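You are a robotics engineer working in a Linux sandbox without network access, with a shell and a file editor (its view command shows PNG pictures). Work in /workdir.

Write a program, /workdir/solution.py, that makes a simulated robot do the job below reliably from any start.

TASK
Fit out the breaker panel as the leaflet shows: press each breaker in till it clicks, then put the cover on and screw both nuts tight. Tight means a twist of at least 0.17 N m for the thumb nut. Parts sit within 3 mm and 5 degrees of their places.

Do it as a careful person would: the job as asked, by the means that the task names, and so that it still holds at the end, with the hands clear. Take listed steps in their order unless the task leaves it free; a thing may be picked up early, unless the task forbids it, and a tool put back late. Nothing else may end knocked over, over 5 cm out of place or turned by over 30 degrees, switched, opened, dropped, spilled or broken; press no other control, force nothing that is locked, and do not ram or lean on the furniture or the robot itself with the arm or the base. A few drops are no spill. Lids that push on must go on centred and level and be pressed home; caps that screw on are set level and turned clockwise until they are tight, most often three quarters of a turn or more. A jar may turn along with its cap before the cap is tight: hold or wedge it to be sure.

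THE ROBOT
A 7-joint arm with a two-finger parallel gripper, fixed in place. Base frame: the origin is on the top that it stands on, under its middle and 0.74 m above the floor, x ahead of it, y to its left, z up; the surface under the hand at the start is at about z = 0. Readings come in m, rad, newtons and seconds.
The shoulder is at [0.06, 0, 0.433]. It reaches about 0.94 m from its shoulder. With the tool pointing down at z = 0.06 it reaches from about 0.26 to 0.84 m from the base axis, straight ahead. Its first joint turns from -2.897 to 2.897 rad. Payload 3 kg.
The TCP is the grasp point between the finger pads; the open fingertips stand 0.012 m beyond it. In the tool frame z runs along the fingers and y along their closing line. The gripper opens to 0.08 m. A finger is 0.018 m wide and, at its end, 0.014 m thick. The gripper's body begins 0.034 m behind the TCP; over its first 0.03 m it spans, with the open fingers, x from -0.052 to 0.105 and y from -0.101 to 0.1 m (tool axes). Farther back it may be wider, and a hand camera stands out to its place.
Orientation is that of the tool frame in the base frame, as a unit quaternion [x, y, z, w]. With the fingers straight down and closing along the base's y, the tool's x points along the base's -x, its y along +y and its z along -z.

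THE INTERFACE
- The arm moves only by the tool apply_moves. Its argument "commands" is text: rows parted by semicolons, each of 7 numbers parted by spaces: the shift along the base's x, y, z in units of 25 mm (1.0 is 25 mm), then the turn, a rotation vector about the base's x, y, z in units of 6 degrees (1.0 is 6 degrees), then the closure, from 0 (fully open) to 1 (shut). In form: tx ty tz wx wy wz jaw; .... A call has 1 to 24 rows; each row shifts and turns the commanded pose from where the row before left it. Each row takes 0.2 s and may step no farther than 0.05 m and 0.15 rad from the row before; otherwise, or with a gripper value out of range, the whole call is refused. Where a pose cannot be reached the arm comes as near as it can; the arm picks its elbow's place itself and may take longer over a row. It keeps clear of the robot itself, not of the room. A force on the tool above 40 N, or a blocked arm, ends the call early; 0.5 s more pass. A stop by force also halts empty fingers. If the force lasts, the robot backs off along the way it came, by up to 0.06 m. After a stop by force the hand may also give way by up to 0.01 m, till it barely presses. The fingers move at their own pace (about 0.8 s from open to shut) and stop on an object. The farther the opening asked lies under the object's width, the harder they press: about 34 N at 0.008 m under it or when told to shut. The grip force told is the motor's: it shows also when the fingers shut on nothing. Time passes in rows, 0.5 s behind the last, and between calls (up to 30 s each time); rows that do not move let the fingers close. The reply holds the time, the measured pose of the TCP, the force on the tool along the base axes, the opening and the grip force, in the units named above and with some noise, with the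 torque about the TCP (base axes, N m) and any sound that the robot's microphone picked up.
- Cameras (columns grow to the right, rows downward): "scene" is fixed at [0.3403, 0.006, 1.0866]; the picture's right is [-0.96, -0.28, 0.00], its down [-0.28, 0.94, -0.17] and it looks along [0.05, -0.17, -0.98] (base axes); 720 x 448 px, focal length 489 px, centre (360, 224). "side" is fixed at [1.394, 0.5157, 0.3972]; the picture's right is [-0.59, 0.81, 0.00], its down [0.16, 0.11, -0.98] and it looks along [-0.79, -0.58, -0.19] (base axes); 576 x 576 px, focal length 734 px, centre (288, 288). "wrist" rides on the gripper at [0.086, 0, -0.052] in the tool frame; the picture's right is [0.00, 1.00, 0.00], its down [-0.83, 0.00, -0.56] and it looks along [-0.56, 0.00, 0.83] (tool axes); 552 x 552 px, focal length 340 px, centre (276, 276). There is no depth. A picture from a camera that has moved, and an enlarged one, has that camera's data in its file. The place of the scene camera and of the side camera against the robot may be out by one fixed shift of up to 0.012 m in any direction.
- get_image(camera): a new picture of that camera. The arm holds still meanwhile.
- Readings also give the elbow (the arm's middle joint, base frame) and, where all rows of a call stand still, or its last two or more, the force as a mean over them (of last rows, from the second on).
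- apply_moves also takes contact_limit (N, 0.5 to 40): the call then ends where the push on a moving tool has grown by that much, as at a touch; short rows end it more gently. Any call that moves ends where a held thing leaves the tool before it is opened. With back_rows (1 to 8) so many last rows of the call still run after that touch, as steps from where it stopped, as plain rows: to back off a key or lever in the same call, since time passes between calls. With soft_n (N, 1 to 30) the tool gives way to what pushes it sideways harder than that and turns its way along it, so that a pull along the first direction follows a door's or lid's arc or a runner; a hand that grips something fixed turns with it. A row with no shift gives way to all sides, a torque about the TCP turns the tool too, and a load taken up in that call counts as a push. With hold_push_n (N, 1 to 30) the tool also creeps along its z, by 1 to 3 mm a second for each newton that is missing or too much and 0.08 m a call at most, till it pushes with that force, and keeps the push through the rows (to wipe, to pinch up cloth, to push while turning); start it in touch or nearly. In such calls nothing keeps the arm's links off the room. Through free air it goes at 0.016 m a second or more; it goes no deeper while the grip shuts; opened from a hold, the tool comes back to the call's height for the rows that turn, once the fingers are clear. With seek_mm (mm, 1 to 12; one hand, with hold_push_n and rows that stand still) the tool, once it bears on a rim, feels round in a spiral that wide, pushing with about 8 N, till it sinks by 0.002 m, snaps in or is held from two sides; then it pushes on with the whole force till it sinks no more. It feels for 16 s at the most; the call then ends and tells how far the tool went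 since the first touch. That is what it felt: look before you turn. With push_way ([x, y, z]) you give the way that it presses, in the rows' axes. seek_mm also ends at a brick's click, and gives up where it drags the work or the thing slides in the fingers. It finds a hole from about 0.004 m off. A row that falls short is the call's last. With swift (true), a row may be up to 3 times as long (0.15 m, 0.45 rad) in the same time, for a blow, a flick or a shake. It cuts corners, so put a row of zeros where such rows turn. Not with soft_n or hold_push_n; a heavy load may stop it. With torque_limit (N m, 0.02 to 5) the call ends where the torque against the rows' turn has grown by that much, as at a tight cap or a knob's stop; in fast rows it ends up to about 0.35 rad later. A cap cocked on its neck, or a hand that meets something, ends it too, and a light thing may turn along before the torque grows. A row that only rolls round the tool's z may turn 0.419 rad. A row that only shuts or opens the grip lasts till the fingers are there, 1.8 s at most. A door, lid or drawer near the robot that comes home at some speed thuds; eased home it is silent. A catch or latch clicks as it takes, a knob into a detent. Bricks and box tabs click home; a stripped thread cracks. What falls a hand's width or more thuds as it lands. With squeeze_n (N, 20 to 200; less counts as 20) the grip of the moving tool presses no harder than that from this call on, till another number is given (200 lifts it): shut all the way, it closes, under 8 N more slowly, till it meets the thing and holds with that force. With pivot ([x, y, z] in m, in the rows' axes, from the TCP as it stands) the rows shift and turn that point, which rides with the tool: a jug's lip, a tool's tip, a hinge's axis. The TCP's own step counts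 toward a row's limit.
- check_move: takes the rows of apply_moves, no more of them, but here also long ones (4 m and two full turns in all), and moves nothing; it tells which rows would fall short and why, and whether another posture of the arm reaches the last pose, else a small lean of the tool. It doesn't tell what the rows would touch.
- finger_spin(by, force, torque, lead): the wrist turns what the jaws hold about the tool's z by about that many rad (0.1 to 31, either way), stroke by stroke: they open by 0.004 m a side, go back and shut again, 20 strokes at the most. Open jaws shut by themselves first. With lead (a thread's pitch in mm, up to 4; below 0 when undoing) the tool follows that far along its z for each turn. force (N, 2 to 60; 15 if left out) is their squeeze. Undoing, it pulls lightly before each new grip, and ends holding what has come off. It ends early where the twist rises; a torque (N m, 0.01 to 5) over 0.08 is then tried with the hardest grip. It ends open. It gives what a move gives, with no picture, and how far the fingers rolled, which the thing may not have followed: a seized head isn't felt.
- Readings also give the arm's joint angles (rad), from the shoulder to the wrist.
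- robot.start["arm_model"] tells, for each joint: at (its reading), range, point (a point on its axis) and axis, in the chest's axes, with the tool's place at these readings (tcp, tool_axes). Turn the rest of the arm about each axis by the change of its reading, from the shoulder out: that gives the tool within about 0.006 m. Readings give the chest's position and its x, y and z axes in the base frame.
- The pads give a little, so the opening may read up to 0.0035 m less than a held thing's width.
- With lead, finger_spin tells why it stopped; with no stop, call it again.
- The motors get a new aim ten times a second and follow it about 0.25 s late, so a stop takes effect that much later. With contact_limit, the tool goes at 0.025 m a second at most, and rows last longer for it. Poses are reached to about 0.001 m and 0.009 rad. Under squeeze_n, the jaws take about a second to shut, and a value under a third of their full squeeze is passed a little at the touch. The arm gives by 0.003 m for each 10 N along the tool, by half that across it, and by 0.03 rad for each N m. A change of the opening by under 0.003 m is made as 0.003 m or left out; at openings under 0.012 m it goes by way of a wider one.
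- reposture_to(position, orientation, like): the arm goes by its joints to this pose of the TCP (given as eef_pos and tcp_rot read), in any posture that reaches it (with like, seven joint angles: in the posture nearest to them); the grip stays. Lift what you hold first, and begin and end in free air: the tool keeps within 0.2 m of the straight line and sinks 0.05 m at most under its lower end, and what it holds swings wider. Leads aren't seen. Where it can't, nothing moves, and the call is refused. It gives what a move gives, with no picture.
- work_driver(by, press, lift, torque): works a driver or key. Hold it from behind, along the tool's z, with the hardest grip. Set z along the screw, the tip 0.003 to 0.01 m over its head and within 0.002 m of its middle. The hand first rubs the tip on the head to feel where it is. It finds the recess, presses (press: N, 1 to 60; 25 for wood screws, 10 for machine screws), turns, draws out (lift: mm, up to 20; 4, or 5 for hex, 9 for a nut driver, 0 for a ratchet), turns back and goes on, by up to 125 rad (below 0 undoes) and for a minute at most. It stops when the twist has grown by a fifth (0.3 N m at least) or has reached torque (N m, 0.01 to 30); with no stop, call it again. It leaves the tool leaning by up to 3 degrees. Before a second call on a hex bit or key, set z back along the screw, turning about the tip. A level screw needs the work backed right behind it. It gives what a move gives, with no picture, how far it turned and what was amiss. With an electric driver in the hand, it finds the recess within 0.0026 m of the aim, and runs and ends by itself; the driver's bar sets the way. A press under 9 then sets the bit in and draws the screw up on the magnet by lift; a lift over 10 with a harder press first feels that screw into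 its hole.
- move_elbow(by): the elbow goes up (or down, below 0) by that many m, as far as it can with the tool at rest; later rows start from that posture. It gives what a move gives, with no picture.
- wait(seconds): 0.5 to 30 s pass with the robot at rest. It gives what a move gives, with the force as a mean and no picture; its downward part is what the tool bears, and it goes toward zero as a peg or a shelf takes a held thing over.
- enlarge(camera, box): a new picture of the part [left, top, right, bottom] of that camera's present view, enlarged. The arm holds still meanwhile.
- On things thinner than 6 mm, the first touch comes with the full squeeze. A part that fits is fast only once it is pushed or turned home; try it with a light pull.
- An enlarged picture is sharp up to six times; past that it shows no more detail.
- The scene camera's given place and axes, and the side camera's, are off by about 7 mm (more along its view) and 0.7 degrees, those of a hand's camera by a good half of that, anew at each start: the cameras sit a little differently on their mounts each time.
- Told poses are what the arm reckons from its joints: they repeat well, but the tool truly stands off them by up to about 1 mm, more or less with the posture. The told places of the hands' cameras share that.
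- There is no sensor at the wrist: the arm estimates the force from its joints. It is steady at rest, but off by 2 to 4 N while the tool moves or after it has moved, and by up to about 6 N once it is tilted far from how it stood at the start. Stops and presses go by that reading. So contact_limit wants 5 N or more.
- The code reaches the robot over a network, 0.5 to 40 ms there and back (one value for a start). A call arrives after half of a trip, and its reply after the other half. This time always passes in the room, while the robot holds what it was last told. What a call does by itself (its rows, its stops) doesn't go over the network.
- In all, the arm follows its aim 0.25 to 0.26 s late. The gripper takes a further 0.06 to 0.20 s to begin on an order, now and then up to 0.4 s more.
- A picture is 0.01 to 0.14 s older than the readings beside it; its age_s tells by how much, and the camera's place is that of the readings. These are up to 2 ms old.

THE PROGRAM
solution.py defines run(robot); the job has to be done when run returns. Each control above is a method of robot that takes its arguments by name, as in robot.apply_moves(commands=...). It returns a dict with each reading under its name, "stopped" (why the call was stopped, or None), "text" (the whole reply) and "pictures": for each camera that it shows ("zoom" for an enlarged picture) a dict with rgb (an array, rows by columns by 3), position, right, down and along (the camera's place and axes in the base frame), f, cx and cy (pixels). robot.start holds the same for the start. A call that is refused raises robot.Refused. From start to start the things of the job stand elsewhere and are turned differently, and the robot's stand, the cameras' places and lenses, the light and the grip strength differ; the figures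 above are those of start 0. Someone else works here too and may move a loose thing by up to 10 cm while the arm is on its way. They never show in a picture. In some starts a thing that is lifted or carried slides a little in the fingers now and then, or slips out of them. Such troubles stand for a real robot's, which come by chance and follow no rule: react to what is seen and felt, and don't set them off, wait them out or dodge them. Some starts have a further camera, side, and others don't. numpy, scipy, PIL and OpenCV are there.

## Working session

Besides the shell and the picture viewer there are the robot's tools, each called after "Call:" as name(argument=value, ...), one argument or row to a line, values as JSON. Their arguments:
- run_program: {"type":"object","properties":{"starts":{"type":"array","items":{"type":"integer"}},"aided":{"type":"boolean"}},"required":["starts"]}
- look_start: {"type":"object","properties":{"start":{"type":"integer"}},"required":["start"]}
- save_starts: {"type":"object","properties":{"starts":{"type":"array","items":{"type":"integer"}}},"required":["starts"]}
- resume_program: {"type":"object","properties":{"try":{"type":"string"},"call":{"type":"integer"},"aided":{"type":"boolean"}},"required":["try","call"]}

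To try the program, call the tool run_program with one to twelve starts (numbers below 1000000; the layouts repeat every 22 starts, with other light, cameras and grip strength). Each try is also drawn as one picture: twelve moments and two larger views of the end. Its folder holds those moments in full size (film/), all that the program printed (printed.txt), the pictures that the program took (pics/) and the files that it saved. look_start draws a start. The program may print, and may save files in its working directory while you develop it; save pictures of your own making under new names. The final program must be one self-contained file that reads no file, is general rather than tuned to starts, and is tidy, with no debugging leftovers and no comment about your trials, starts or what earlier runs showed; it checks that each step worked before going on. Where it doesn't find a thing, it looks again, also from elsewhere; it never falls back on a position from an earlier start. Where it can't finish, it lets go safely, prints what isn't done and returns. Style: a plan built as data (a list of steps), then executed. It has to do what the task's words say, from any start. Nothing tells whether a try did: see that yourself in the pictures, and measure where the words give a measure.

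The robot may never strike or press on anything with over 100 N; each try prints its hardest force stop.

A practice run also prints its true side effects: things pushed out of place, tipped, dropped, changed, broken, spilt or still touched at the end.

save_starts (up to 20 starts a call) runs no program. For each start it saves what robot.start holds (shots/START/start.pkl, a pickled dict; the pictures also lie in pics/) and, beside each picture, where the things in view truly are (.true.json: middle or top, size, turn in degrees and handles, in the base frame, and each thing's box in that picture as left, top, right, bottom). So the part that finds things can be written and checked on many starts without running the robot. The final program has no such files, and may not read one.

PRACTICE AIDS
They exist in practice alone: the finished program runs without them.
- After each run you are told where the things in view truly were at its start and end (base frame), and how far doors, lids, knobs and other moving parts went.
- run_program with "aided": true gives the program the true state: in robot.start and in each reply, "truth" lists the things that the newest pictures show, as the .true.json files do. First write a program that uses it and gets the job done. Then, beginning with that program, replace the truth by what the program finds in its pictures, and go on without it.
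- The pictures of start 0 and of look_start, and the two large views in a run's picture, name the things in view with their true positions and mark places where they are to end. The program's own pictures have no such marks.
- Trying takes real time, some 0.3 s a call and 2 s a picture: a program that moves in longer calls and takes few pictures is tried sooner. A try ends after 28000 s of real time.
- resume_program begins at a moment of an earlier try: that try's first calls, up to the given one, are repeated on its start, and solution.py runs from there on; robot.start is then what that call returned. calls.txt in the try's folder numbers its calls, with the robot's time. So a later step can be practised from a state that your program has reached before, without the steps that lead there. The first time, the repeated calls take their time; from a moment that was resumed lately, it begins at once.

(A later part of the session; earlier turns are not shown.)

```bash
cd /workdir; cat src/k_survey.py src/l_plan.py
```

```text
# ---------------------------------------------------------------- getting to know the table

def go_and_look(hand, bench, target, distance, pitches=(17, 34), unlike=()):
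    """A wrist picture of a point from about that far and from another side than some earlier views, or None."""
    aim = CAMERA[:3, :3] @ unit((0, -0.12, 1))
    tools = np.array([turn(Z, yaw * DEG) @ DOWN @ turn(Y, pitch * DEG) for yaw in range(0, 360, 30) for pitch in pitches])
    ways = tools[:, :3, :3] @ aim
    eyes = target - distance * ways
    tools[:, :3, 3] = eyes - tools[:, :3, :3] @ CAMERA[:3, 3]
    obstacles = bench.obstacles()
    joints, strain = hand.arm.postures(tools, obstacles, ROOM)
    cost = strain + 0.3 * np.abs(joints - hand.joints).sum(1) + np.where(hand.clearance(joints, obstacles) > ROOM, 0, np.inf)
    for view in unlike:
        cost += 12 * ramp(-np.linalg.norm(ways - unit(target - view.eye), axis=1), -0.6, 0)
    for k, eye in enumerate(eyes):
        cost[k] += 6 * any(hidden(carry(inverse(pose), [target]), carry(inverse(pose), eye), solids)[0]
                           for pose, solids in bench.blinds()[:3])
    if not np.isfinite(cost.min()):
        return None
    hand.travel(joints[cost.argmin()], obstacles)
    return hand.look()


def lookout(hand, bearing):
    """The posture with the hand drawn in and raised, towards a bearing."""
    tool = shift(*hand.arm.points[0][:2]) @ turn(Z, bearing) @ shift(0.33, 0, 0.42) @ DOWN
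    return hand.arm.solve(tool, np.r_[bearing, hand.joints[1:6], 0])[0][0]


def locate_panel(hand):
    """The panel's rough pose, from the fixed cameras or else from the wrist, with the arm at several bearings."""
    found = find_panel(View(hand.robot.start["pictures"]["scene"]))
    fixtures, first = Obstacles([(np.eye(4), FIXTURES)]), hand.joints[0]
    hand.travel(lookout(hand, first), fixtures)
    for bearing in sorted(np.arange(-135, 46, 45) * DEG, key=lambda angle: abs(angle - first)):
        if found.support > 0.68:
            break
        hand.travel(lookout(hand, bearing), fixtures)
        scene = View(hand.robot.get_image(camera="scene")["pictures"]["scene"])
        found = best_fit([found, find_panel(scene), find_panel(hand.look())])
    if found.support < 0.55:
        raise Trouble("the panel was not found")
    return levelled(found.pose)


def spin_over_panel(hand, bench):
    """Pictures from above the panel, with only the last joint turned between them."""
    obstacles = bench.obstacles()
    tools = [bench.panel @ shift(0, -0.015, 0.22) @ turn(Z, yaw) @ DOWN for yaw in np.arange(4) * np.pi / 2]
    joints, strain = hand.arm.postures(tools, obstacles)
    if not np.isfinite(strain.min()):
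        raise Trouble("the panel is out of reach")
    views = []
    for spin in np.linspace(hand.arm.high[6] - 0.4, hand.arm.low[6] + 0.4, 4):
        hand.travel(np.r_[joints[strain.argmin(), :6], spin], obstacles)
        views.append(hand.look())
    return views


def meet_panel(hand, bench):
    """Find the panel with the wrist camera and calibrate that on it; gives the pictures."""
    for distance in (0.4, 0.33, 0.46):
        view = go_and_look(hand, bench, bench.panel[:3, 3], distance)
        found = find_panel(view) if view else Fit(bench.panel)
        dbg('far look', found.support, mm(inverse(bench.panel) @ found.pose))
        if found.support > 0.6:
            bench.panel = levelled(found.pose)
            views = [view, *spin_over_panel(hand, bench)]
            mount, panel, agreeing = calibrate(views, bench.panel)
            if agreeing >= 3:
                hand.mount, bench.panel = mount, panel
                return views
    raise Trouble("the pictures of the panel disagree")


def observe(hand, bench, view, sought=None):
    """Bring the bench up to date from a wrist picture, but for a kind of part that is being sought."""
    bench.take_in(view, lambda point, size: hand.zoom(view, point, size), [kind for kind in KIT if kind != sought])


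def survey(hand, bench):
    """Find the panel, calibrate the wrist camera on it, and find the leaflet and the loose parts."""
    bench.panel = locate_panel(hand)
    views = meet_panel(hand, bench)
    hand.cast = colour_cast(views, bench.panel)
    for x, y in ((0, 0.13), (0.25, -0.02), (0.02, -0.2), (-0.24, -0.15), (-0.22, 0.08)):
        view = go_and_look(hand, bench, carry(bench.panel, (x, y, 0)), 0.36)
        if view:
            views.append(view)
            if bench.leaflet is None:
                found = find_leaflet(views, bench.panel)
                bench.leaflet = found.pose if found.support > 0.5 else None
            observe(hand, bench, view)
    hand.mount, bench.panel, agreeing = calibrate(views, bench.panel)
    dbg('calibrated', agreeing, mm(hand.mount), mm(bench.panel))
    for kind in KIT:
        while kind in bench.missing() and hunt(hand, bench, kind, carry(bench.panel, (-0.18, -0.15, 0))):
            pass
    bench.trace_table(views)
    dbg('missing', bench.missing())


def study(hand, bench, kind, place):
    """Look at a place from three sides for a part that lies there anyhow; gives the part or None."""
    views = []
    for _ in range(3):
        view = go_and_look(hand, bench, place, 0.32 if kind == "cover" else 0.23, (5, 17, 34), views)
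        if view:
            views.append(hand.zoom(view, place, 0.11) if kind == "nut" else view)
    return bench.make_out(views, kind)


def hunt(hand, bench, kind, around):
    """Look the table over, beginning at a point, for one more part of this kind; gives the part or None."""
    around = np.r_[around[:2], bench.level + 0.03]
    spots = carry(bench.panel, [(x, y, 0) for x in (-0.36, -0.18, 0, 0.2) for y in (-0.33, -0.16, 0, 0.14)])
    tried = []
    for spot in [around, *sorted(spots, key=lambda spot: np.linalg.norm(spot - around))]:
        view = go_and_look(hand, bench, spot, 0.32)
        if view is None:
            continue
        observe(hand, bench, view, kind)
        places = [view.on_level(pixel, around[2]) for pixel, _ in bench.strays(view, kind)]
        for place in sorted(places, key=lambda place: np.linalg.norm(place - around))[:3]:
            if all(np.linalg.norm(place - other) > 0.03 for other in tried):
                tried.append(place)
                part = study(hand, bench, kind, place)
                if part:
                    return part
    return None


def look_again(hand, bench, part):
    """Forget a part and find it afresh."""
    if part in bench.parts:
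        bench.parts.remove(part)
    return hunt(hand, bench, part.kind, part.middle) if part.kind in bench.missing() else None


# ---------------------------------------------------------------- choosing grips and places

LIFT = 50 * MM


@dataclass
class Hold:
    """A grip on a part at some pose, with the posture that reaches it."""
    grip: Grip
    pose: np.ndarray
    cost: float
    joints: np.ndarray = None
    roll: float = 0.0      # of the closing line against the part

    @property
    def tool(self):
        return self.pose @ self.grip.pose @ turn(X, self.roll) if self.roll else self.pose @ self.grip.pose


@dataclass
class Manner:
    """How freely the fingers go round a part."""
    play: float
    margin: float
    fine: bool = False
    rolls: tuple = (0.0,)


EASY = Manner(14 * MM, 2.5 * MM)
MANNERS = [EASY, Manner(11 * MM, 2 * MM, True), Manner(7 * MM, 0.8 * MM, True),
           Manner(14 * MM, 1.5 * MM, True, (-10 * DEG, -5 * DEG, 5 * DEG, 10 * DEG))]


def one_for_each_direction(holds):
    best = {}
    for hold in sorted(holds, key=lambda hold: hold.cost):
        best.setdefault((hold.grip.width, hold.roll, *hold.grip.pose[:3, 1:3].round(2).flat), hold)
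    return list(best.values())


def fitting_grips(kind):
    """The grips in which a part goes into its place."""
    if kind == "cover":
        holds = [Hold(grip, np.eye(4), grip.cost + 4 * (1 + grip.pose[2, 2])) for grip in grips(kind) if grip.pose[2, 2] < -0.8]
        return [replace(hold.grip, cost=hold.cost) for along in np.array([0, -7.5, 7.5, -12.5, 12.5]) * MM
                for hold in one_for_each_direction(hold for hold in holds if abs(hold.tool[0, 3] - along) < MM)]
    if kind == "nut":
        return [grip for grip in grips(kind) if grip.pose[2, 2] < -0.999]
    return [Grip(shift(z=SHOULDER_Z + TIP + 2.5 * MM) @ turn(Z, yaw) @ DOWN, 44 * MM, cost)
            for yaw, cost in ((np.pi, 0), (0, 0.5))]


def standing_grips(choice, rest):
    """Those of the grips in which a part can be set down in this way of lying."""
    return [grip for grip in choice if rest[2, :3] @ grip.pose[:3, 2] < -0.3 and lowest(rest @ grip.pose, grip.hand)[0] > 2.5 * MM]


@cache
def turning_grips(kind, way, fine=False):
    return standing_grips(grips(kind, fine), rests(kind)[way])


def righting_grips(kind, way):
    """The best grips that take a part from this way of lying and can stand it upright, or a nut more nearly so."""
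    rest, best = rests(kind)[way], {}
    choice = standing_grips(turning_grips(kind, 0 if kind in POLES else way), rest)
    for grip in sorted(choice, key=lambda grip: grip.cost + 2 * grip.pose[2, 2]):
        if grip.width < 70 * MM and rest[2, :3] @ grip.pose[:3, 2] < -0.6:
            best.setdefault(tuple(np.sign(grip.pose[:3, 1].round(1))), grip)
    return list(best.values())


def lowest(tools, solids):
    points = np.concatenate([corners(solid) for solid in solids])
    tools = np.reshape(tools, (-1, 4, 4))
    return (tools[:, 2, :3] @ points.T).min(1) + tools[:, 2, 3]


def with_room(holds, obstacles, level, margin=EASY.margin):
    """The holds that leave the hand clear, there and on its ways in and out, dearer the tighter they are."""
    clear = []
    for opening in {(hold.grip.width, hold.grip.play) for hold in holds}:
        group = [hold for hold in holds if (hold.grip.width, hold.grip.play) == opening]
        hand, tools = group[0].grip.hand, np.array([hold.tool for hold in group])
        height = lowest(tools, hand) - level
        room = np.where((height > 2.2 * MM) & (tools[:, 2, 2] < -0.3), FAR, 0)
        for before, after, spare in ((np.eye(4), np.eye(4), 0), (np.eye(4), shift(z=-HOVER), 2 * margin),
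                                     (np.eye(4), shift(z=-HOVER / 3), 0), (shift(z=LIFT), np.eye(4), margin)):
            some = room > margin
            room[some] = np.minimum(room[some], obstacles.clearance(before @ tools[some] @ after, hand) - spare)
        clear += [replace(hold, cost=hold.cost + 2 * ramp(-gap, -12 * MM, 0) ** 2 + 0.5 * ramp(-low, -5 * MM, -2 * MM))
                  for hold, gap, low in zip(group, room, height) if gap > margin]
    return sorted(clear, key=lambda hold: hold.cost)


def in_reach(arm, holds, obstacles):
    """The holds that the arm reaches, with their postures, dearer the more awkward those are."""
    if not holds:
        return []
    tools = np.array([hold.tool for hold in holds])
    joints, strain = arm.postures(tools, obstacles, onward=(tools @ shift(z=-HOVER), shift(z=LIFT) @ tools))
    return sorted((replace(hold, cost=hold.cost + extra, joints=posture)
                   for hold, posture, extra in zip(holds, joints, strain) if np.isfinite(extra)), key=lambda hold: hold.cost)


def holds_on(arm, bench, part, choice, manner):
    """How the part can be taken where it lies: the best hold for each direction of the hand."""
    holds = [Hold(replace(grip, play=manner.play), part.pose, grip.cost + 10 * abs(roll), roll=roll)
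             for grip in choice for roll in manner.rolls
             if part.pose[2, :3] @ grip.pose[:3, 2] < -0.55 and not (roll and grip.width + manner.play > FULL_GAP)]
    spare = arm.spare_reach(np.reshape([hold.tool for hold in holds], (-1, 4, 4)))
    holds = [replace(hold, cost=hold.cost + 2 * ramp(-reach, -20 * MM, 0)) for hold, reach in zip(holds, spare) if reach > 2.5 * MM]
    holds = with_room(holds, bench.obstacles(part, table=False), bench.level, manner.margin)
    return in_reach(arm, one_for_each_direction(holds), bench.obstacles(part))


def grips_for_seat(arm, bench, kind, seat):
    """The fitting grips in which the arm reaches this seat, dearer the more awkward they are there."""
    if kind == "nut":
        return fitting_grips(kind)
    obstacles = bench.obstacles(*bench.loose(kind))
    holds = [Hold(grip, bench.panel @ seat, grip.cost) for grip in fitting_grips(kind)]
    holds = [hold for hold in holds if obstacles.clearance(hold.tool, hold.grip.hand)[0] > 1.5 * MM]
    return [replace(hold.grip, cost=hold.cost) for hold in in_reach(arm, holds, obstacles)]


def free_spots(arm, bench, part, shun=None):
    """Roomy places well inside the table, apart from each other, that the arm reaches with ease."""
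    grid = carry(bench.panel, [(x, y, 0.012) for x in np.arange(-0.36, 0.2, 0.015) for y in np.arange(-0.36, 0.2, 0.015)])
    grid = grid[bench.depth(grid) > 0.07]
    obstacles = bench.obstacles(part, table=False)
    room = np.minimum(*(obstacles.distances(grid + rise * Z).min(1) for rise in (0, 0.04)))
    radius = np.linalg.norm(grid[:, :2] - arm.points[0][:2], axis=1)
    cost = 40 * np.maximum(0.14 - room, 0) + 10 * np.maximum(np.abs(radius - 0.5) - 0.08, 0)
    cost += np.linalg.norm(grid - part.middle, axis=1) + 25 * np.maximum(BRINK - bench.depth(grid), 0)
    cost[room < (0.04 if part.kind == "nut" else 0.062)] = np.inf
    if shun is not None:
        cost[np.linalg.norm(grid - shun, axis=1) < 0.17] = np.inf
    spots = []
    while len(spots) < 8 and np.isfinite(cost.min()):
        spots.append((shift(*grid[cost.argmin(), :2], bench.level), cost.min()))
        cost[np.linalg.norm(grid - grid[cost.argmin()], axis=1) < 0.05] = np.inf
    return spots


def best_set_down(arm, bench, part, picks, rest, onward, shun=None):
    """The best pair of holds that puts the part down in that rest where one of the onward grips can take it."""
    things, obstacles = bench.obstacles(part, table=False), bench.obstacles(part)
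    picks = [pick for pick in picks if standing_grips([pick.grip], rest)][:6]
    if not picks or not onward:
        return None
    poses = [(spot @ turn(Z, yaw * DEG) @ rest, cost) for spot, cost in free_spots(arm, bench, part, shun) for yaw in range(0, 360, 20)]
    takes = with_room([Hold(grip, pose, cost + grip.cost) for pose, cost in poses for grip in onward], things, bench.level)
    takes = list({id(hold.pose): hold for hold in reversed(in_reach(arm, takes[:160], obstacles))}.values())
    pick_of = {id(pick.grip): pick for pick in picks}
    puts = with_room([Hold(pick.grip, take.pose, pick.cost + take.cost + 0.5 * apart(pick.pose, take.pose)[1])
                      for pick in picks for take in takes], things, bench.level)
    for first in range(0, min(len(puts), 450), 150):
        reached = in_reach(arm, puts[first:first + 150], obstacles)
        if reached:
            put = min(reached, key=lambda put: put.cost + 0.15 * np.abs(put.joints - pick_of[id(put.grip)].joints).sum())
            return pick_of[id(put.grip)], put
    return None


def plan_shift(arm, bench, part, onward, manner, upright, shun=None):
    """A pick and a set-down, either upright for one of the onward grips or lying where it can be stood up; or None."""
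    ways = rests(part.kind)
    lying = sorted(range(1, len(ways)), key=lambda way: -ways[way][2, :3] @ part.pose[2, :3])[:3]
    if part.kind == "nut":
        lying = [way for way in range(1, len(ways)) if ways[way][2, 2] > part.pose[2, 2] + 0.3]
    for way in [0] if upright else lying:
        picks = holds_on(arm, bench, part, turning_grips(part.kind, way, manner.fine), manner)
        after = righting_grips(part.kind, way) if way else onward
        if picks and way and part.kind in POLES:
            after = [grip for grip in after
                     if best_set_down(arm, bench, part, [replace(picks[0], grip=grip)], ways[0], onward, shun)]
        plan = best_set_down(arm, bench, part, picks, ways[way], after, shun)
        if plan:
            return plan
    return None


def clear_away(arm, bench, others):
    """One of these parts, each given with a place to be shunned, with its hold and its set-down; or None."""
    for manner, (other, place), upright in product(MANNERS, others, (True, False)):
        plan = other.kind != "cover" and plan_shift(arm, bench, other, fitting_grips(other.kind), manner, upright, place)
        if plan:
            return other, *plan
    return None


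def next_move(arm, bench, parts, choice):
    """The part to take next and its hold; with a set-down, if it has to be shifted or is a neighbour in the way."""
    for manner in MANNERS:
        for part in parts:
            holds = holds_on(arm, bench, part, choice, manner)
            if holds:
                return part, holds[0], None
        for upright, part in product((True, False), parts):
            plan = part.kind != "cover" and plan_shift(arm, bench, part, choice, manner, upright)
            if plan:
                return part, *plan
    pairs = [(np.linalg.norm(other.middle - part.middle), other, part.middle) for part in parts for other in bench.parts
             if other not in parts and not other.fitted]
    return clear_away(arm, bench, [pair[1:] for pair in sorted(pairs, key=lambda pair: pair[0]) if pair[0] < 0.15])
```

```bash
cd /workdir; cat src/m_carry.py src/n_fit.py src/z_run.py
```

```text
# ---------------------------------------------------------------- taking and setting down

def posture_near(hand, tool, joints):
    return hand.arm.solve(tool, joints, 30, 0)[0][0]


def in_fingers(view, shape, expected, downs):
    """A held part's pose in a view told in the tool's frame; it may have turned and slid in one of these directions."""

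    def tried(start, slack, reach):
        return fit([view], shape, start, slack * np.repeat([MM, DEG], 3), reach=reach, pivot=np.zeros(3))

    def merit(result):
        slid, turned = apart(result.pose @ inverse(expected), np.eye(4))
        return (result.support - 0.4) * result.points ** 0.5 * (1 - 8 * slid - 0.6 * turned)

    kept = tried(expected, np.array([2, 0.5, 2, 1, 2, 1]), 1.7 * MM)
    if kept.support > 0.85:
        return kept
    slides = {tuple(np.round(down[::2] * length / 2) * 2 * MM) for down in downs for length in (-2, 0, 4, 8, 12, 17, 22)}
    moved = max((tried(shift(x, 0, z) @ turn(Y, angle * DEG) @ expected, np.array([4, 0.7, 4, 1.5, 5, 1.5]), 3 * MM)
                 for x, z in slides for angle in (-14, -7, 0, 7, 14)), key=merit)
    dbg('  slid?', kept.support, moved.support, mm(moved.pose @ inverse(expected))) if merit(moved) > merit(kept) + 1 else None
    return moved if merit(moved) > merit(kept) + 1 else kept


def regard_load(hand):
    """Look at what is held and bring its place in the fingers up to date."""
    view, load = hand.look(), hand.load
    found = in_fingers(view.within(hand.pose), load.part.shape, load.pose, (-hand.pose[2, :3], -load.taken.tool[2, :3]))
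    dbg('  in hand v', _count[0], found.support, found.points, mm(found.pose @ inverse(load.pose)), 'gap', hand.gap, hand.force)
    if found.support < 0.45:
        raise Trouble(f"the {load.part.kind} part can't be made out between the fingers")
    load.pose = found.pose
    return view


def way_up(hand, bench):
    """The shift, straight up if it may be, that takes the held part clear of its neighbours and the table's edge."""
    load, obstacles = hand.load, bench.obstacles(hand.load.part)
    slants = [np.zeros(2)] + [slope * np.array([np.cos(angle), np.sin(angle)]) for slope in (0.3, 0.7) for angle in np.arange(8) * np.pi / 4]
    choice = []
    for slant in slants:
        shifts = np.array([shift(*slant * rise, rise) for rise in np.arange(5, 125, 5) * MM])
        room = np.minimum(obstacles.clearance(shifts @ hand.pose, load.part.shape.hull, load.pose),
                          obstacles.clearance(shifts @ hand.pose, PALM + fingers(hand.gap)))
        end = min(np.flatnonzero((room > LOAD_ROOM) & (shifts[:, 2, 3] > LIFT - MM)), default=len(shifts) - 1)
        least, depth = room[:end + 1].min(), bench.depth(carry(shifts[end], load.part.middle))
        merit = min(least, -1 * MM) - 2 * MM * np.linalg.norm(slant) + 0.06 * min(depth, 0.1) * (least > 2 * MM)
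        choice.append((merit, shifts[end]))
    return max(choice, key=lambda entry: entry[0])[1]


def pick(hand, bench, part, hold):
    """Take and lift the part, unless a look from close by shows that the hold no longer suits."""
    grip = hold.grip
    dbg('pick', part.kind, 'w', grip.width, 'lean', np.arccos(min(1, -hold.tool[2, 2])) / DEG, 'cost', hold.cost, 'play', grip.play, 'roll', hold.roll, 'at', part.middle, 'astray' * part.astray)
    hand.open(grip.opening)
    hand.travel(posture_near(hand, hold.tool @ shift(z=-HOVER), hold.joints), bench.obstacles())
    observe(hand, bench, hand.look())
    dbg('  hover v', _count[0], part.seen == bench.pictures, part.quality, mm(inverse(hold.pose) @ part.pose))
    if part.seen < bench.pictures:
        look_again(hand, bench, part)
        return False
    tool = replace(hold, pose=part.pose).tool
    if not near(part.pose, hold.pose, 4 * MM, 5 * DEG) or bench.obstacles(part, table=False).clearance(tool, grip.hand)[0] < 0:
        return False
    hand.move(tool @ shift(z=-HOVER))
    if hand.move(tool, 5 * MM, contact_limit=10):
        hand.move(tool @ shift(z=-HOVER))
        raise Lost(part, "was not reached, as the hand met something")
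    hand.shut()
    dbg('  shut', hand.gap, hand.reply['gripper_force'], hand.force, mm(inverse(tool) @ hand.pose))
    if abs(hand.gap + 1 * MM - grip.width) > 3 * MM:
        hand.open(grip.opening)
        hand.move(tool @ shift(z=-HOVER))
        raise Lost(part, "is not between the fingers")
    hand.load = Load(part, inverse(grip.pose), Hold(grip, part.pose, hold.cost, hand.joints))
    if part.kind == "cover" and not bench.cover_rest:
        bench.cover_rest = [(part.pose, [COVER_REST])]
    lift = way_up(hand, bench)
    dbg('  lift', lift[:3, 3]) if lift[2, 3] > 0.051 or lift[0, 3] or lift[1, 3] else None
    if hand.move(lift @ tool, stride=8 * MM):
        hand.open(grip.opening)
        raise Lost(part, "does not come up")
    regard_load(hand)
    return True


def let_go(hand):
    load = hand.load
    hand.ease()
    load.part.pose = hand.pose @ load.pose
    hand.open(load.taken.grip.opening)


def put(hand, bench, hold):
    """Set the held part down."""
    part, taken = hand.load.part, hand.load.taken.pose
    hand.travel(posture_near(hand, shift(z=LIFT) @ hold.tool, hold.joints), bench.obstacles(part), bench.depth)
    with suppress(Trouble):
        regard_load(hand)
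    tool = hold.pose @ inverse(hand.load.pose)
    hand.move(shift(z=LIFT) @ tool)
    if hand.lower(shift(z=5 * MM) @ tool, 4 * MM) > 6 * MM:
        bench.bumps.append((levelled(hold.pose), [box(-30, 30, -30, 30, 0, 50)]))
        raise Trouble(f"something is in the way of setting the {part.kind} part down")
    hand.move(shift(z=-2.5 * MM) @ tool, 1.5 * MM, contact_limit=5)
    dbg('  put', (hand.pose - tool)[:3, 3] / MM, hand.force)
    let_go(hand)
    part.pose, part.astray = hold.pose, part.astray and hold.pose is taken
    hand.move(hand.pose @ shift(z=-HOVER))
    if part.astray or part.kind == "nut" and hold.pose[2, 2] < 0.99:
        look_again(hand, bench, part)
        return
    observe(hand, bench, hand.look())
    dbg('  stands v', _count[0], part.seen == bench.pictures, part.quality, mm(inverse(hold.pose) @ part.pose))


def put_back(hand, bench):
    """Set the held part on a free spot if it can stand there in this grip, or else where it came from."""
    part, taken = hand.load.part, hand.load.taken
    plan = part.kind != "cover" and best_set_down(hand.arm, bench, part, [taken], rests(part.kind)[0], fitting_grips(part.kind))
    put(hand, bench, plan[1] if plan else taken)


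def fetch(hand, bench, kind, seat):
    """Get a part of this kind into the hand, held so that it can go into its seat."""
    choice, place = grips_for_seat(hand.arm, bench, kind, seat), carry(bench.panel, seat[:3, 3])
    dbg('grips for seat', [round(grip.cost, 2) for grip in choice[:6]], len(choice))
    if not choice:
        raise Trouble("its place is out of reach")
    for _ in range(12):
        if not bench.loose(kind) and not hunt(hand, bench, kind, place):
            raise Trouble(f"no loose {kind} part was found")
        intruders = bench.intruders()
        parts = sorted(intruders or bench.loose(kind), key=lambda part: np.linalg.norm(part.middle - place))
        if parts[0].kind == kind:
            move = next_move(hand.arm, bench, [part for part in parts if part.kind == kind], choice)
        else:
            move = clear_away(hand.arm, bench, [(parts[0], None)])
        if move is None:
            raise Lost(parts[0], "offers no grip within reach")
        part, hold, set_down = move
        if pick(hand, bench, part, hold):
            if set_down is None:
                return part
            put(hand, bench, set_down)
    raise Trouble(f"the {kind} part could not be taken up")


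# ---------------------------------------------------------------- fitting the parts

TWIST = 0.32      # N m asked of a thumb nut; it counts as tight from about half of that


def go_over(hand, bench, seats, held, rise):
    """Bring the tool, which holds a part at that pose, over the seat that suits the arm best; gives that seat."""
    obstacles = bench.obstacles(hand.load and hand.load.part)
    tools = np.array([bench.panel @ seat @ inverse(held) for seat in seats])
    joints, strain = hand.arm.postures(tools, obstacles, onward=[shift(z=rise) @ tools])
    best = np.argmin(strain + 0.2 * np.abs(joints[:, 6] - hand.joints[6]))
    if not np.isfinite(strain[best]):
        raise Trouble("its place is out of reach in this grip")
    hand.travel(posture_near(hand, shift(z=rise) @ tools[best], joints[best]), obstacles, bench.depth)
    bench.sighted = bench.panel
    return seats[best]


def line_up(hand, bench, seat, rise):
    """Bring the held part over its seat, by a fresh picture of it and the panel; gives the tool's pose at the seat."""
    view, part = regard_load(hand), hand.load.part
    blinds = [*bench.blinds(part)[2:], (hand.pose @ hand.load.pose, part.shape.solids)]
    found = fit([view], PANEL, bench.panel, leeway(1.5 * MM, 0.15 * DEG, 0.6 * MM, 0.05 * DEG), blinds, 2 * MM)
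    dbg('  panel', found.support, found.points, mm(inverse(bench.panel) @ found.pose))
    if found.support > 0.8 and found.points > 100:
        bench.sighted = found.pose
    tool = bench.sighted @ seat @ inverse(hand.load.pose)
    hand.lower(shift(z=rise) @ tool, 5 * MM)
    return tool


def height_over(hand, tool):
    return hand.pose[2, 3] - tool[2, 3]


def sits(part, goal):
    """Whether a part is within 3 mm of its place all over."""
    hull = part.shape.hull
    outline = [(0, 0, 0), (0, 0, 0.04)] if part.kind == "nut" else corners([np.min(hull, (0, 1)), np.max(hull, (0, 1))])
    return np.linalg.norm(carry(part.pose, outline) - carry(goal, outline), axis=1).max() < 3 * MM


def confirm(hand, bench, part, seat):
    """Rise with open fingers and make sure, from there or else from several sides, that the part sits in its place."""
    goal = bench.panel @ seat
    slack = leeway(3 * MM, 1e-3, 5 * MM) if part.kind == "nut" else leeway(3 * MM, 3 * DEG, 5 * MM, 3 * DEG)
    hand.move(shift(z=HOVER) @ hand.pose, contact_limit=10)
    found = search([hand.look()], part.shape, goal, slack, bench.blinds(part), (4,))
    dbg('after', part.kind, 'v', _count[0], found.support, found.points, mm(inverse(goal) @ found.pose))
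    part.pose = found.pose
    if found.support < 0.55 or not sits(part, goal):
        part = look_again(hand, bench, part)
        if not part or not sits(part, goal):
            raise Trouble("it does not sit in its place")
    part.pose, part.fitted = goal, True


def press_in(hand, bench, seat):
    """Lower the held breaker beside its neighbour and press it onto its stab; tells whether it clicked."""
    clicks = hand.clicks
    tool = line_up(hand, bench, seat @ shift(1.2 * MM * (seat[0, 3] < 3 * PITCH)), 80 * MM)
    if hand.lower(shift(z=16 * MM) @ tool, 5 * MM) > 3 * MM:
        return False
    tool = line_up(hand, bench, seat, 13 * MM)
    hand.move(shift(z=-1 * MM) @ tool, 3 * MM, contact_limit=8)
    dbg('  touch', height_over(hand, tool) / MM, hand.force)
    for _ in range(14):
        if hand.clicks > clicks or height_over(hand, tool) > 4 * MM and hand.force[2] > 10:
            break
        if hand.send([np.r_[-1.5 * MM * Z, 0, 0, 0], np.zeros(6)]):
            break
    dbg('  pressed', hand.clicks > clicks, height_over(hand, tool) / MM, hand.force)
    return hand.clicks > clicks


def fit_breaker(hand, bench, colour, seat):
    part = fetch(hand, bench, colour, seat)
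    go_over(hand, bench, [seat], hand.load.pose, 95 * MM)
    for aside in (0, 0.6 * MM, -0.6 * MM):
        if press_in(hand, bench, seat @ shift(aside)):
            let_go(hand)
            return confirm(hand, bench, part, seat)
        hand.move(shift(z=80 * MM) @ bench.panel @ seat @ inverse(hand.load.pose), 8 * MM)
    raise Trouble("the breaker did not click in")


def fit_cover(hand, bench, seat):
    """Lower the cover over the studs and the breakers onto the rim, a little to one side wherever it catches."""
    part = bench.part_in(seat)
    if part and sits(part, bench.panel @ seat):
        part.pose, part.fitted = bench.panel @ seat, True
        return
    part = fetch(hand, bench, "cover", seat)
    go_over(hand, bench, [seat], hand.load.pose, 38 * MM)
    line_up(hand, bench, seat, 26 * MM)
    for x, y in ((0, 0), (0, 0), (0, 1), (1, 0), (-1, 0), (0, -1), (1, 1), (-1, 1), (1, -1), (-1, -1), (0, 0)):
        tool = line_up(hand, bench, seat @ shift(x * MM, y * MM), 18 * MM)
        hand.move(shift(z=5 * MM) @ tool, 1 * MM, contact_limit=5)
        dbg('  lowered', x, y, height_over(hand, tool) / MM, hand.force)
        if height_over(hand, tool) < 8 * MM:
            break
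        hand.move(shift(z=7 * MM) @ hand.pose, 3 * MM)
    hand.lower(shift(z=-2 * MM) @ tool, 1.5 * MM)
    dbg('  laid', height_over(hand, tool) / MM, hand.force)
    let_go(hand)
    confirm(hand, bench, part, seat)


def all_round(seat):
    return [seat @ turn(Z, yaw * DEG) for yaw in range(0, 360, 30)]


def start_nut(hand, bench, seat):
    """Set a nut on the tip of its stud, and keep hold of it."""
    nut = fetch(hand, bench, "nut", seat)
    seat = go_over(hand, bench, all_round(seat), hand.load.pose, 38 * MM)
    line_up(hand, bench, seat, 20 * MM)
    for _ in range(3):
        tool = line_up(hand, bench, seat, 15 * MM)
        hand.move(shift(z=-2 * MM) @ tool, 1.5 * MM, contact_limit=5)
        dbg('  nut touch', height_over(hand, tool) / MM, hand.force, mm(inverse(tool) @ hand.pose))
        if height_over(hand, tool) > 9 * MM:
            hand.send([np.zeros(6)] * 3, hold_push_n=6, seek_mm=3)
            dbg('  nut sought', height_over(hand, tool) / MM, hand.force, mm(inverse(tool) @ hand.pose))
        if height_over(hand, tool) < 9 * MM:
            nut.pose, nut.fitted, hand.load = bench.panel @ seat, True, None
            return nut
        hand.move(shift(z=10 * MM) @ hand.pose, 3 * MM)
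    raise Trouble("the nut does not go onto its stud")


def spin(hand, **options):
    """Turn a nut clockwise; tells whether its twist rose to the torque asked."""
    stopped = hand.note(hand.robot.finger_spin(lead=1, **options))
    hand.closure = 1 - hand.gap / FULL_GAP
    return "twist" in (stopped or "")


def close_in(hand, stud):
    """Set the open fingers square round the nut on a stud; gives the nut's height on it, or None if it isn't seen."""
    height = np.clip(height_over(hand, stud) - NUT_GRIP, 0, 5 * MM)
    found = search([hand.look()], NUT, stud @ shift(z=height), leeway(1 * MM, 1e-3, 6 * MM), (), (3,))
    dbg('  nut at', _count[0], found.support, mm(inverse(stud) @ found.pose))
    if found.support < 0.6 or np.linalg.norm((found.pose - stud)[:2, 3]) > 3 * MM:
        return None
    hand.lower(flat(*found.pose[:2, 3], heading(-hand.pose[:3, 0]), found.pose[2, 3] + NUT_GRIP) @ DOWN, 4 * MM)
    return found.pose[2, 3] - stud[2, 3]


def fit_nut(hand, bench, seat):
    """Run a nut down its stud and twist it tight."""
    nut = bench.part_in(seat)
    if nut:
        nut.fitted = True
        hand.open(2 * NUT_RADIUS + 12 * MM)
        go_over(hand, bench, all_round(seat), inverse(shift(z=NUT_GRIP) @ DOWN), 55 * MM)
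        if close_in(hand, bench.panel @ seat) is None:
            raise Lost(nut, "is not on its stud")
    nut = nut or start_nut(hand, bench, seat)
    for _ in range(9):
        stiff = spin(hand, by=12, force=20, torque=0.1)
        height = close_in(hand, bench.panel @ seat)
        if height is None:
            raise Trouble("the nut is not seen on its stud")
        if (stiff or height < 0.8 * MM) and spin(hand, by=3, force=60, torque=TWIST):
            if height > 2.5 * MM:
                raise Trouble("the nut jams before it is down")
            return confirm(hand, bench, nut, seat)
    raise Trouble("the nut does not get tight")


# ---------------------------------------------------------------- the plan

@dataclass
class Step:
    name: str
    action: callable
    details: tuple = ()


def slots(*numbers):
    """The seat of a breaker in these slots, in the panel's frame."""
    return shift((np.mean(numbers) - 4.5) * PITCH, 0, TRAY_Z)


def stud_foot(side):
    return shift(*np.array(STUDS[side]) * MM, RIM_Z + PLATE)


PLAN = [
    Step("finding the panel and the parts", survey),
    Step("the red breaker in slots 1 and 2", fit_breaker, ("red", slots(1, 2))),
    Step("the green breaker in slot 3", fit_breaker, ("green", slots(3))),
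    Step("the blue breaker in slot 4", fit_breaker, ("blue", slots(4))),
    Step("the green breaker in slot 5", fit_breaker, ("green", slots(5))),
    Step("the yellow breaker in slots 6 and 7", fit_breaker, ("yellow", slots(6, 7))),
    Step("the blue breaker in slot 8", fit_breaker, ("blue", slots(8))),
    Step("the cover", fit_cover, (shift(z=RIM_Z),)),
    Step("the front nut", fit_nut, (stud_foot("front"),)),
    Step("the back nut", fit_nut, (stud_foot("back"),)),
]
ATTEMPTS = 8      # for each step


def withdraw(hand, bench):
    """Rise clear of the panel and the parts."""
    if hand.pose[2, 3] < bench.level + 0.13:
        hand.move(shift(z=min(0.1, bench.level + 0.17 - hand.pose[2, 3])) @ hand.pose, 5 * MM, contact_limit=12)


def set_down_here(hand, bench):
    """Lower whatever the shut fingers hold till it bears on something, and let go."""
    hand.lower(shift(z=bench.level + TIP + 3 * MM - hand.pose[2, 3]) @ hand.pose, 3 * MM)
    hand.ease()
    hand.open(hand.gap + 10 * MM)


def recover(hand, bench, trouble):
    """Get clear, put down what is held, and look for what is lost."""
    hand.send([np.zeros(6)] * 4)
    if not hand.load and hand.closure == 1 and hand.gap > 2 * MM:
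        set_down_here(hand, bench)
    withdraw(hand, bench)
    if hand.load:
        put_back(hand, bench)
    if isinstance(trouble, Lost):
        look_again(hand, bench, trouble.part)


def carry_out(hand, bench, step):
    """Do one step, starting it afresh after each trouble; tells whether it is done."""
    trouble = None
    for _ in range(ATTEMPTS):
        try:
            if trouble:
                recover(hand, bench, trouble)
            step.action(hand, bench, *step.details)
            return True
        except Exception as error:
            print(f"Trouble with {step.name}: {error}.")
            dbg('!', __import__('traceback').format_exc()) if not isinstance(error, Trouble) else None
            trouble = error
    return False


def leave(hand, bench):
    """Leave nothing in the fingers, and the hand clear of the work."""
    with suppress(Exception):
        recover(hand, bench, None)
    with suppress(Exception):
        if hand.load:
            set_down_here(hand, bench)
    with suppress(Exception):
        withdraw(hand, bench)


def run(robot):
    hand, bench, to_do = Hand(robot), Bench(), list(PLAN)
    while to_do and carry_out(hand, bench, to_do[0]):
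        to_do.pop(0)
    leave(hand, bench)
    print(f"Not done: {', '.join(step.name for step in to_do)}." if to_do else "Done: the panel is fitted out.")
```

```bash
cd /workdir; cat dev/lib.py dev/rec.py dev/ed.py dev/build.py; ls runs | tail -20
```

```text
import glob,pickle,json,os,time
import numpy as np
np.set_printoptions(precision=3,suppress=True,linewidth=200)
exec(compile(''.join(open(f).read() for f in sorted(glob.glob('/workdir/src/*.py'))),'/workdir/dev/_all.py','exec'))
open('/workdir/dev/_all.py','w').write(''.join(open(f).read() for f in sorted(glob.glob('/workdir/src/*.py'))))
def start(s): return pickle.load(open(f'/workdir/shots/{s}/start.pkl','rb'))
def truth(s):
    th={}
    for f in glob.glob(f'/workdir/shots/{s}/pics/*.true.json'):
        for t in json.load(open(f))['things']: th.setdefault((t['name'],tuple(t['centre'])),t)
    return list(th.values())
def overlay(view,items,im=None,scale=1):
    if im is None: im=cv2.resize(view.rgb[...,::-1].copy(),None,fx=scale,fy=scale,interpolation=cv2.INTER_CUBIC)
    for shape,pose in items:
        m=match_edges(view,shape,pose,2,())
        if not m: continue
        u=view.project(carry(pose,m[0]))
        for p,q,w in zip(u,m[1],m[3]):
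            c=(0,255,0) if w>0.3 and np.linalg.norm(p-q)<1 else (255,0,255)
            cv2.rectangle(im,(int(p[0]*scale),int(p[1]*scale)),(int(p[0]*scale),int(p[1]*scale)+1),c,-1)
    return im
def load(run,n):
    d=pickle.load(open(f'{run}/v{n:03d}.pkl','rb')); return d
def mkview(d,mount=None):
    v=View(d['picture'],d.get('cast',CAST[0])); v.rgb=d['picture']['rgb']; v.told=d.get('bias',np.eye(4))@v.told; v.pose=v.told@(d['mount'] if mount is None else mount)
    v.blinds=[(d['pose'],[solid+[[-1.5*MM],[1.5*MM]] for solid in fingers(d['gap'])])]
    return v
def views_of(run): return [pickle.load(open(f,'rb')) for f in sorted(glob.glob(run+'/v*.pkl'))]
SURV={int(r.split('start')[1]):r for r in sorted(glob.glob('/workdir/runs/00[89]_start*'))}
def six(m): return np.r_[m[:3,3]*1000,rotation_vector(m[:3,:3])*1000]
def mm(p): return (np.r_[p[:3,3]*1000,rotation_vector(p[:3,:3])/DEG]).round(2)
def dbg(*a): print(*[round(float(x),3) if isinstance(x,(float,np.floating)) else x for x in a])
def bench_of(d):
    b=Bench(); b.panel=d['bench'][0]; b.leaflet=d['bench'][1]; b.parts=[Part(k,p,fitted=f) for k,p,f in d['bench'][2]]; return b

CAST=[0.0]
def set_cast(run):
    V=[load(run,n) for n in range(1,6)]; e=load(run,12); CAST[0]=colour_cast([mkview(d,e['mount']) for d in V],e['bench'][0])
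import pickle, time
np.set_printoptions(precision=4,suppress=True,linewidth=200)
_view=Hand.view
_count=[0]
def _rec_view(self,picture):
    v=_view(self,picture)
    _count[0]+=1; v.number=_count[0]
    pickle.dump(dict(picture=dict(picture),pose=self.pose,gap=self.gap,bias=self.bias,mount=self.mount,cast=self.cast,joints=self.joints,truth=getattr(self,'_truth',None),load=self.load and (self.load.pose,self.load.part.kind,self.load.taken.grip.width),bench=getattr(self,'_bench',None) and (self._bench.panel,self._bench.leaflet,[(p.kind,p.pose,p.fitted) for p in self._bench.parts])),open('v%03d.pkl'%_count[0],'wb'))
    return v
Hand.view=_rec_view
class _Spy:
    def __init__(s,robot,hand): s._r=robot; s._h=hand
    def __getattr__(s,n):
        a=getattr(s._r,n)
        if n in('start','Refused'): return a
        def f(**k):
            r=a(**k)
            if 'truth' in r and n in('get_image','enlarge'): s._h._truth=r['truth']
            t=r.get('text','')
            extra=[l for l in t.split('\n') if not l.startswith(('time:','eef_pos','tcp_rot','ft_force','moment','finger_gap','gripper_force','joint angles','elbow','chest','joints allow','mean force','stops so far')) and l.strip()]
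            if n not in('get_image','enlarge','check_move') and (extra or r.get('stopped')): print('   [%s t=%.1f]'%(n,r.get('time',0)),' | '.join(extra),'STOPPED' if r.get('stopped') else '',r.get('ft_force'))
            return r
        return f
_init=Hand.__init__
def _rec_init(self,robot):
    _init(self,robot); self.robot=_Spy(robot,self); globals()['HAND']=self
Hand.__init__=_rec_init
_binit=Bench.__init__
def _rec_binit(self):
    _binit(self)
    if 'HAND' in globals(): HAND._bench=self
Bench.__init__=_rec_binit
_print=print
def print(*a,**k):
    with open('log.txt','a') as f: _print('[%6.1f]'%(HAND.reply['time'] if 'HAND' in globals() else 0),*a,file=f)
    if a and isinstance(a[0],str) and a[0].startswith(('Not done','Done','!','Trouble')): _print(*a)
def mm(p): return (np.r_[p[:3,3]*1000,rotation_vector(p[:3,:3])/DEG]).round(2)
def dbg(*a): print(*[round(float(x),3) if isinstance(x,(float,np.floating)) else x for x in a])
def edit(p,*pairs):
    p='/workdir/src/'+p; s=open(p).read()
    for a,b in pairs:
        if isinstance(a,tuple):
            i=s.index(a[0]); j=s.index(a[1],i) if a[1] else len(s); s=s[:i]+b+s[j:]
        else:
            assert s.count(a)==1,(p,a,s.count(a)); s=s.replace(a,b)
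    open(p,'w').write(s)
import sys,glob,re
src=''.join(open(f).read() for f in sorted(glob.glob('/workdir/src/*.py')))
if len(sys.argv)>1:
    src+='\n\n'+open('/workdir/dev/rec.py').read()
    for f in sys.argv[1:]:
        if f!='rec': src+='\n\n'+open(f).read()
else:
    src=''.join(l for l in src.splitlines(True) if not l.lstrip().startswith('dbg('))
open('/workdir/solution.py','w').write(src.rstrip()+'\n')
compile(src,'solution.py','exec')
029_start0
029_start11
029_start12
029_start14
029_start8
029_start9
030_start11
031_start0
032_start16
032_start17
032_start18
032_start19
032_start20
032_start21
033_start11
033_start12
033_start16
033_start19
033_start20
033_start21
```

```bash
cd /workdir; d=$(ls -d runs/*033*21* | head -1); echo $d; python3 dev/sumlog.py $d 200 2>&1 | tail -90 || true
```

```text
runs/033_start21
```

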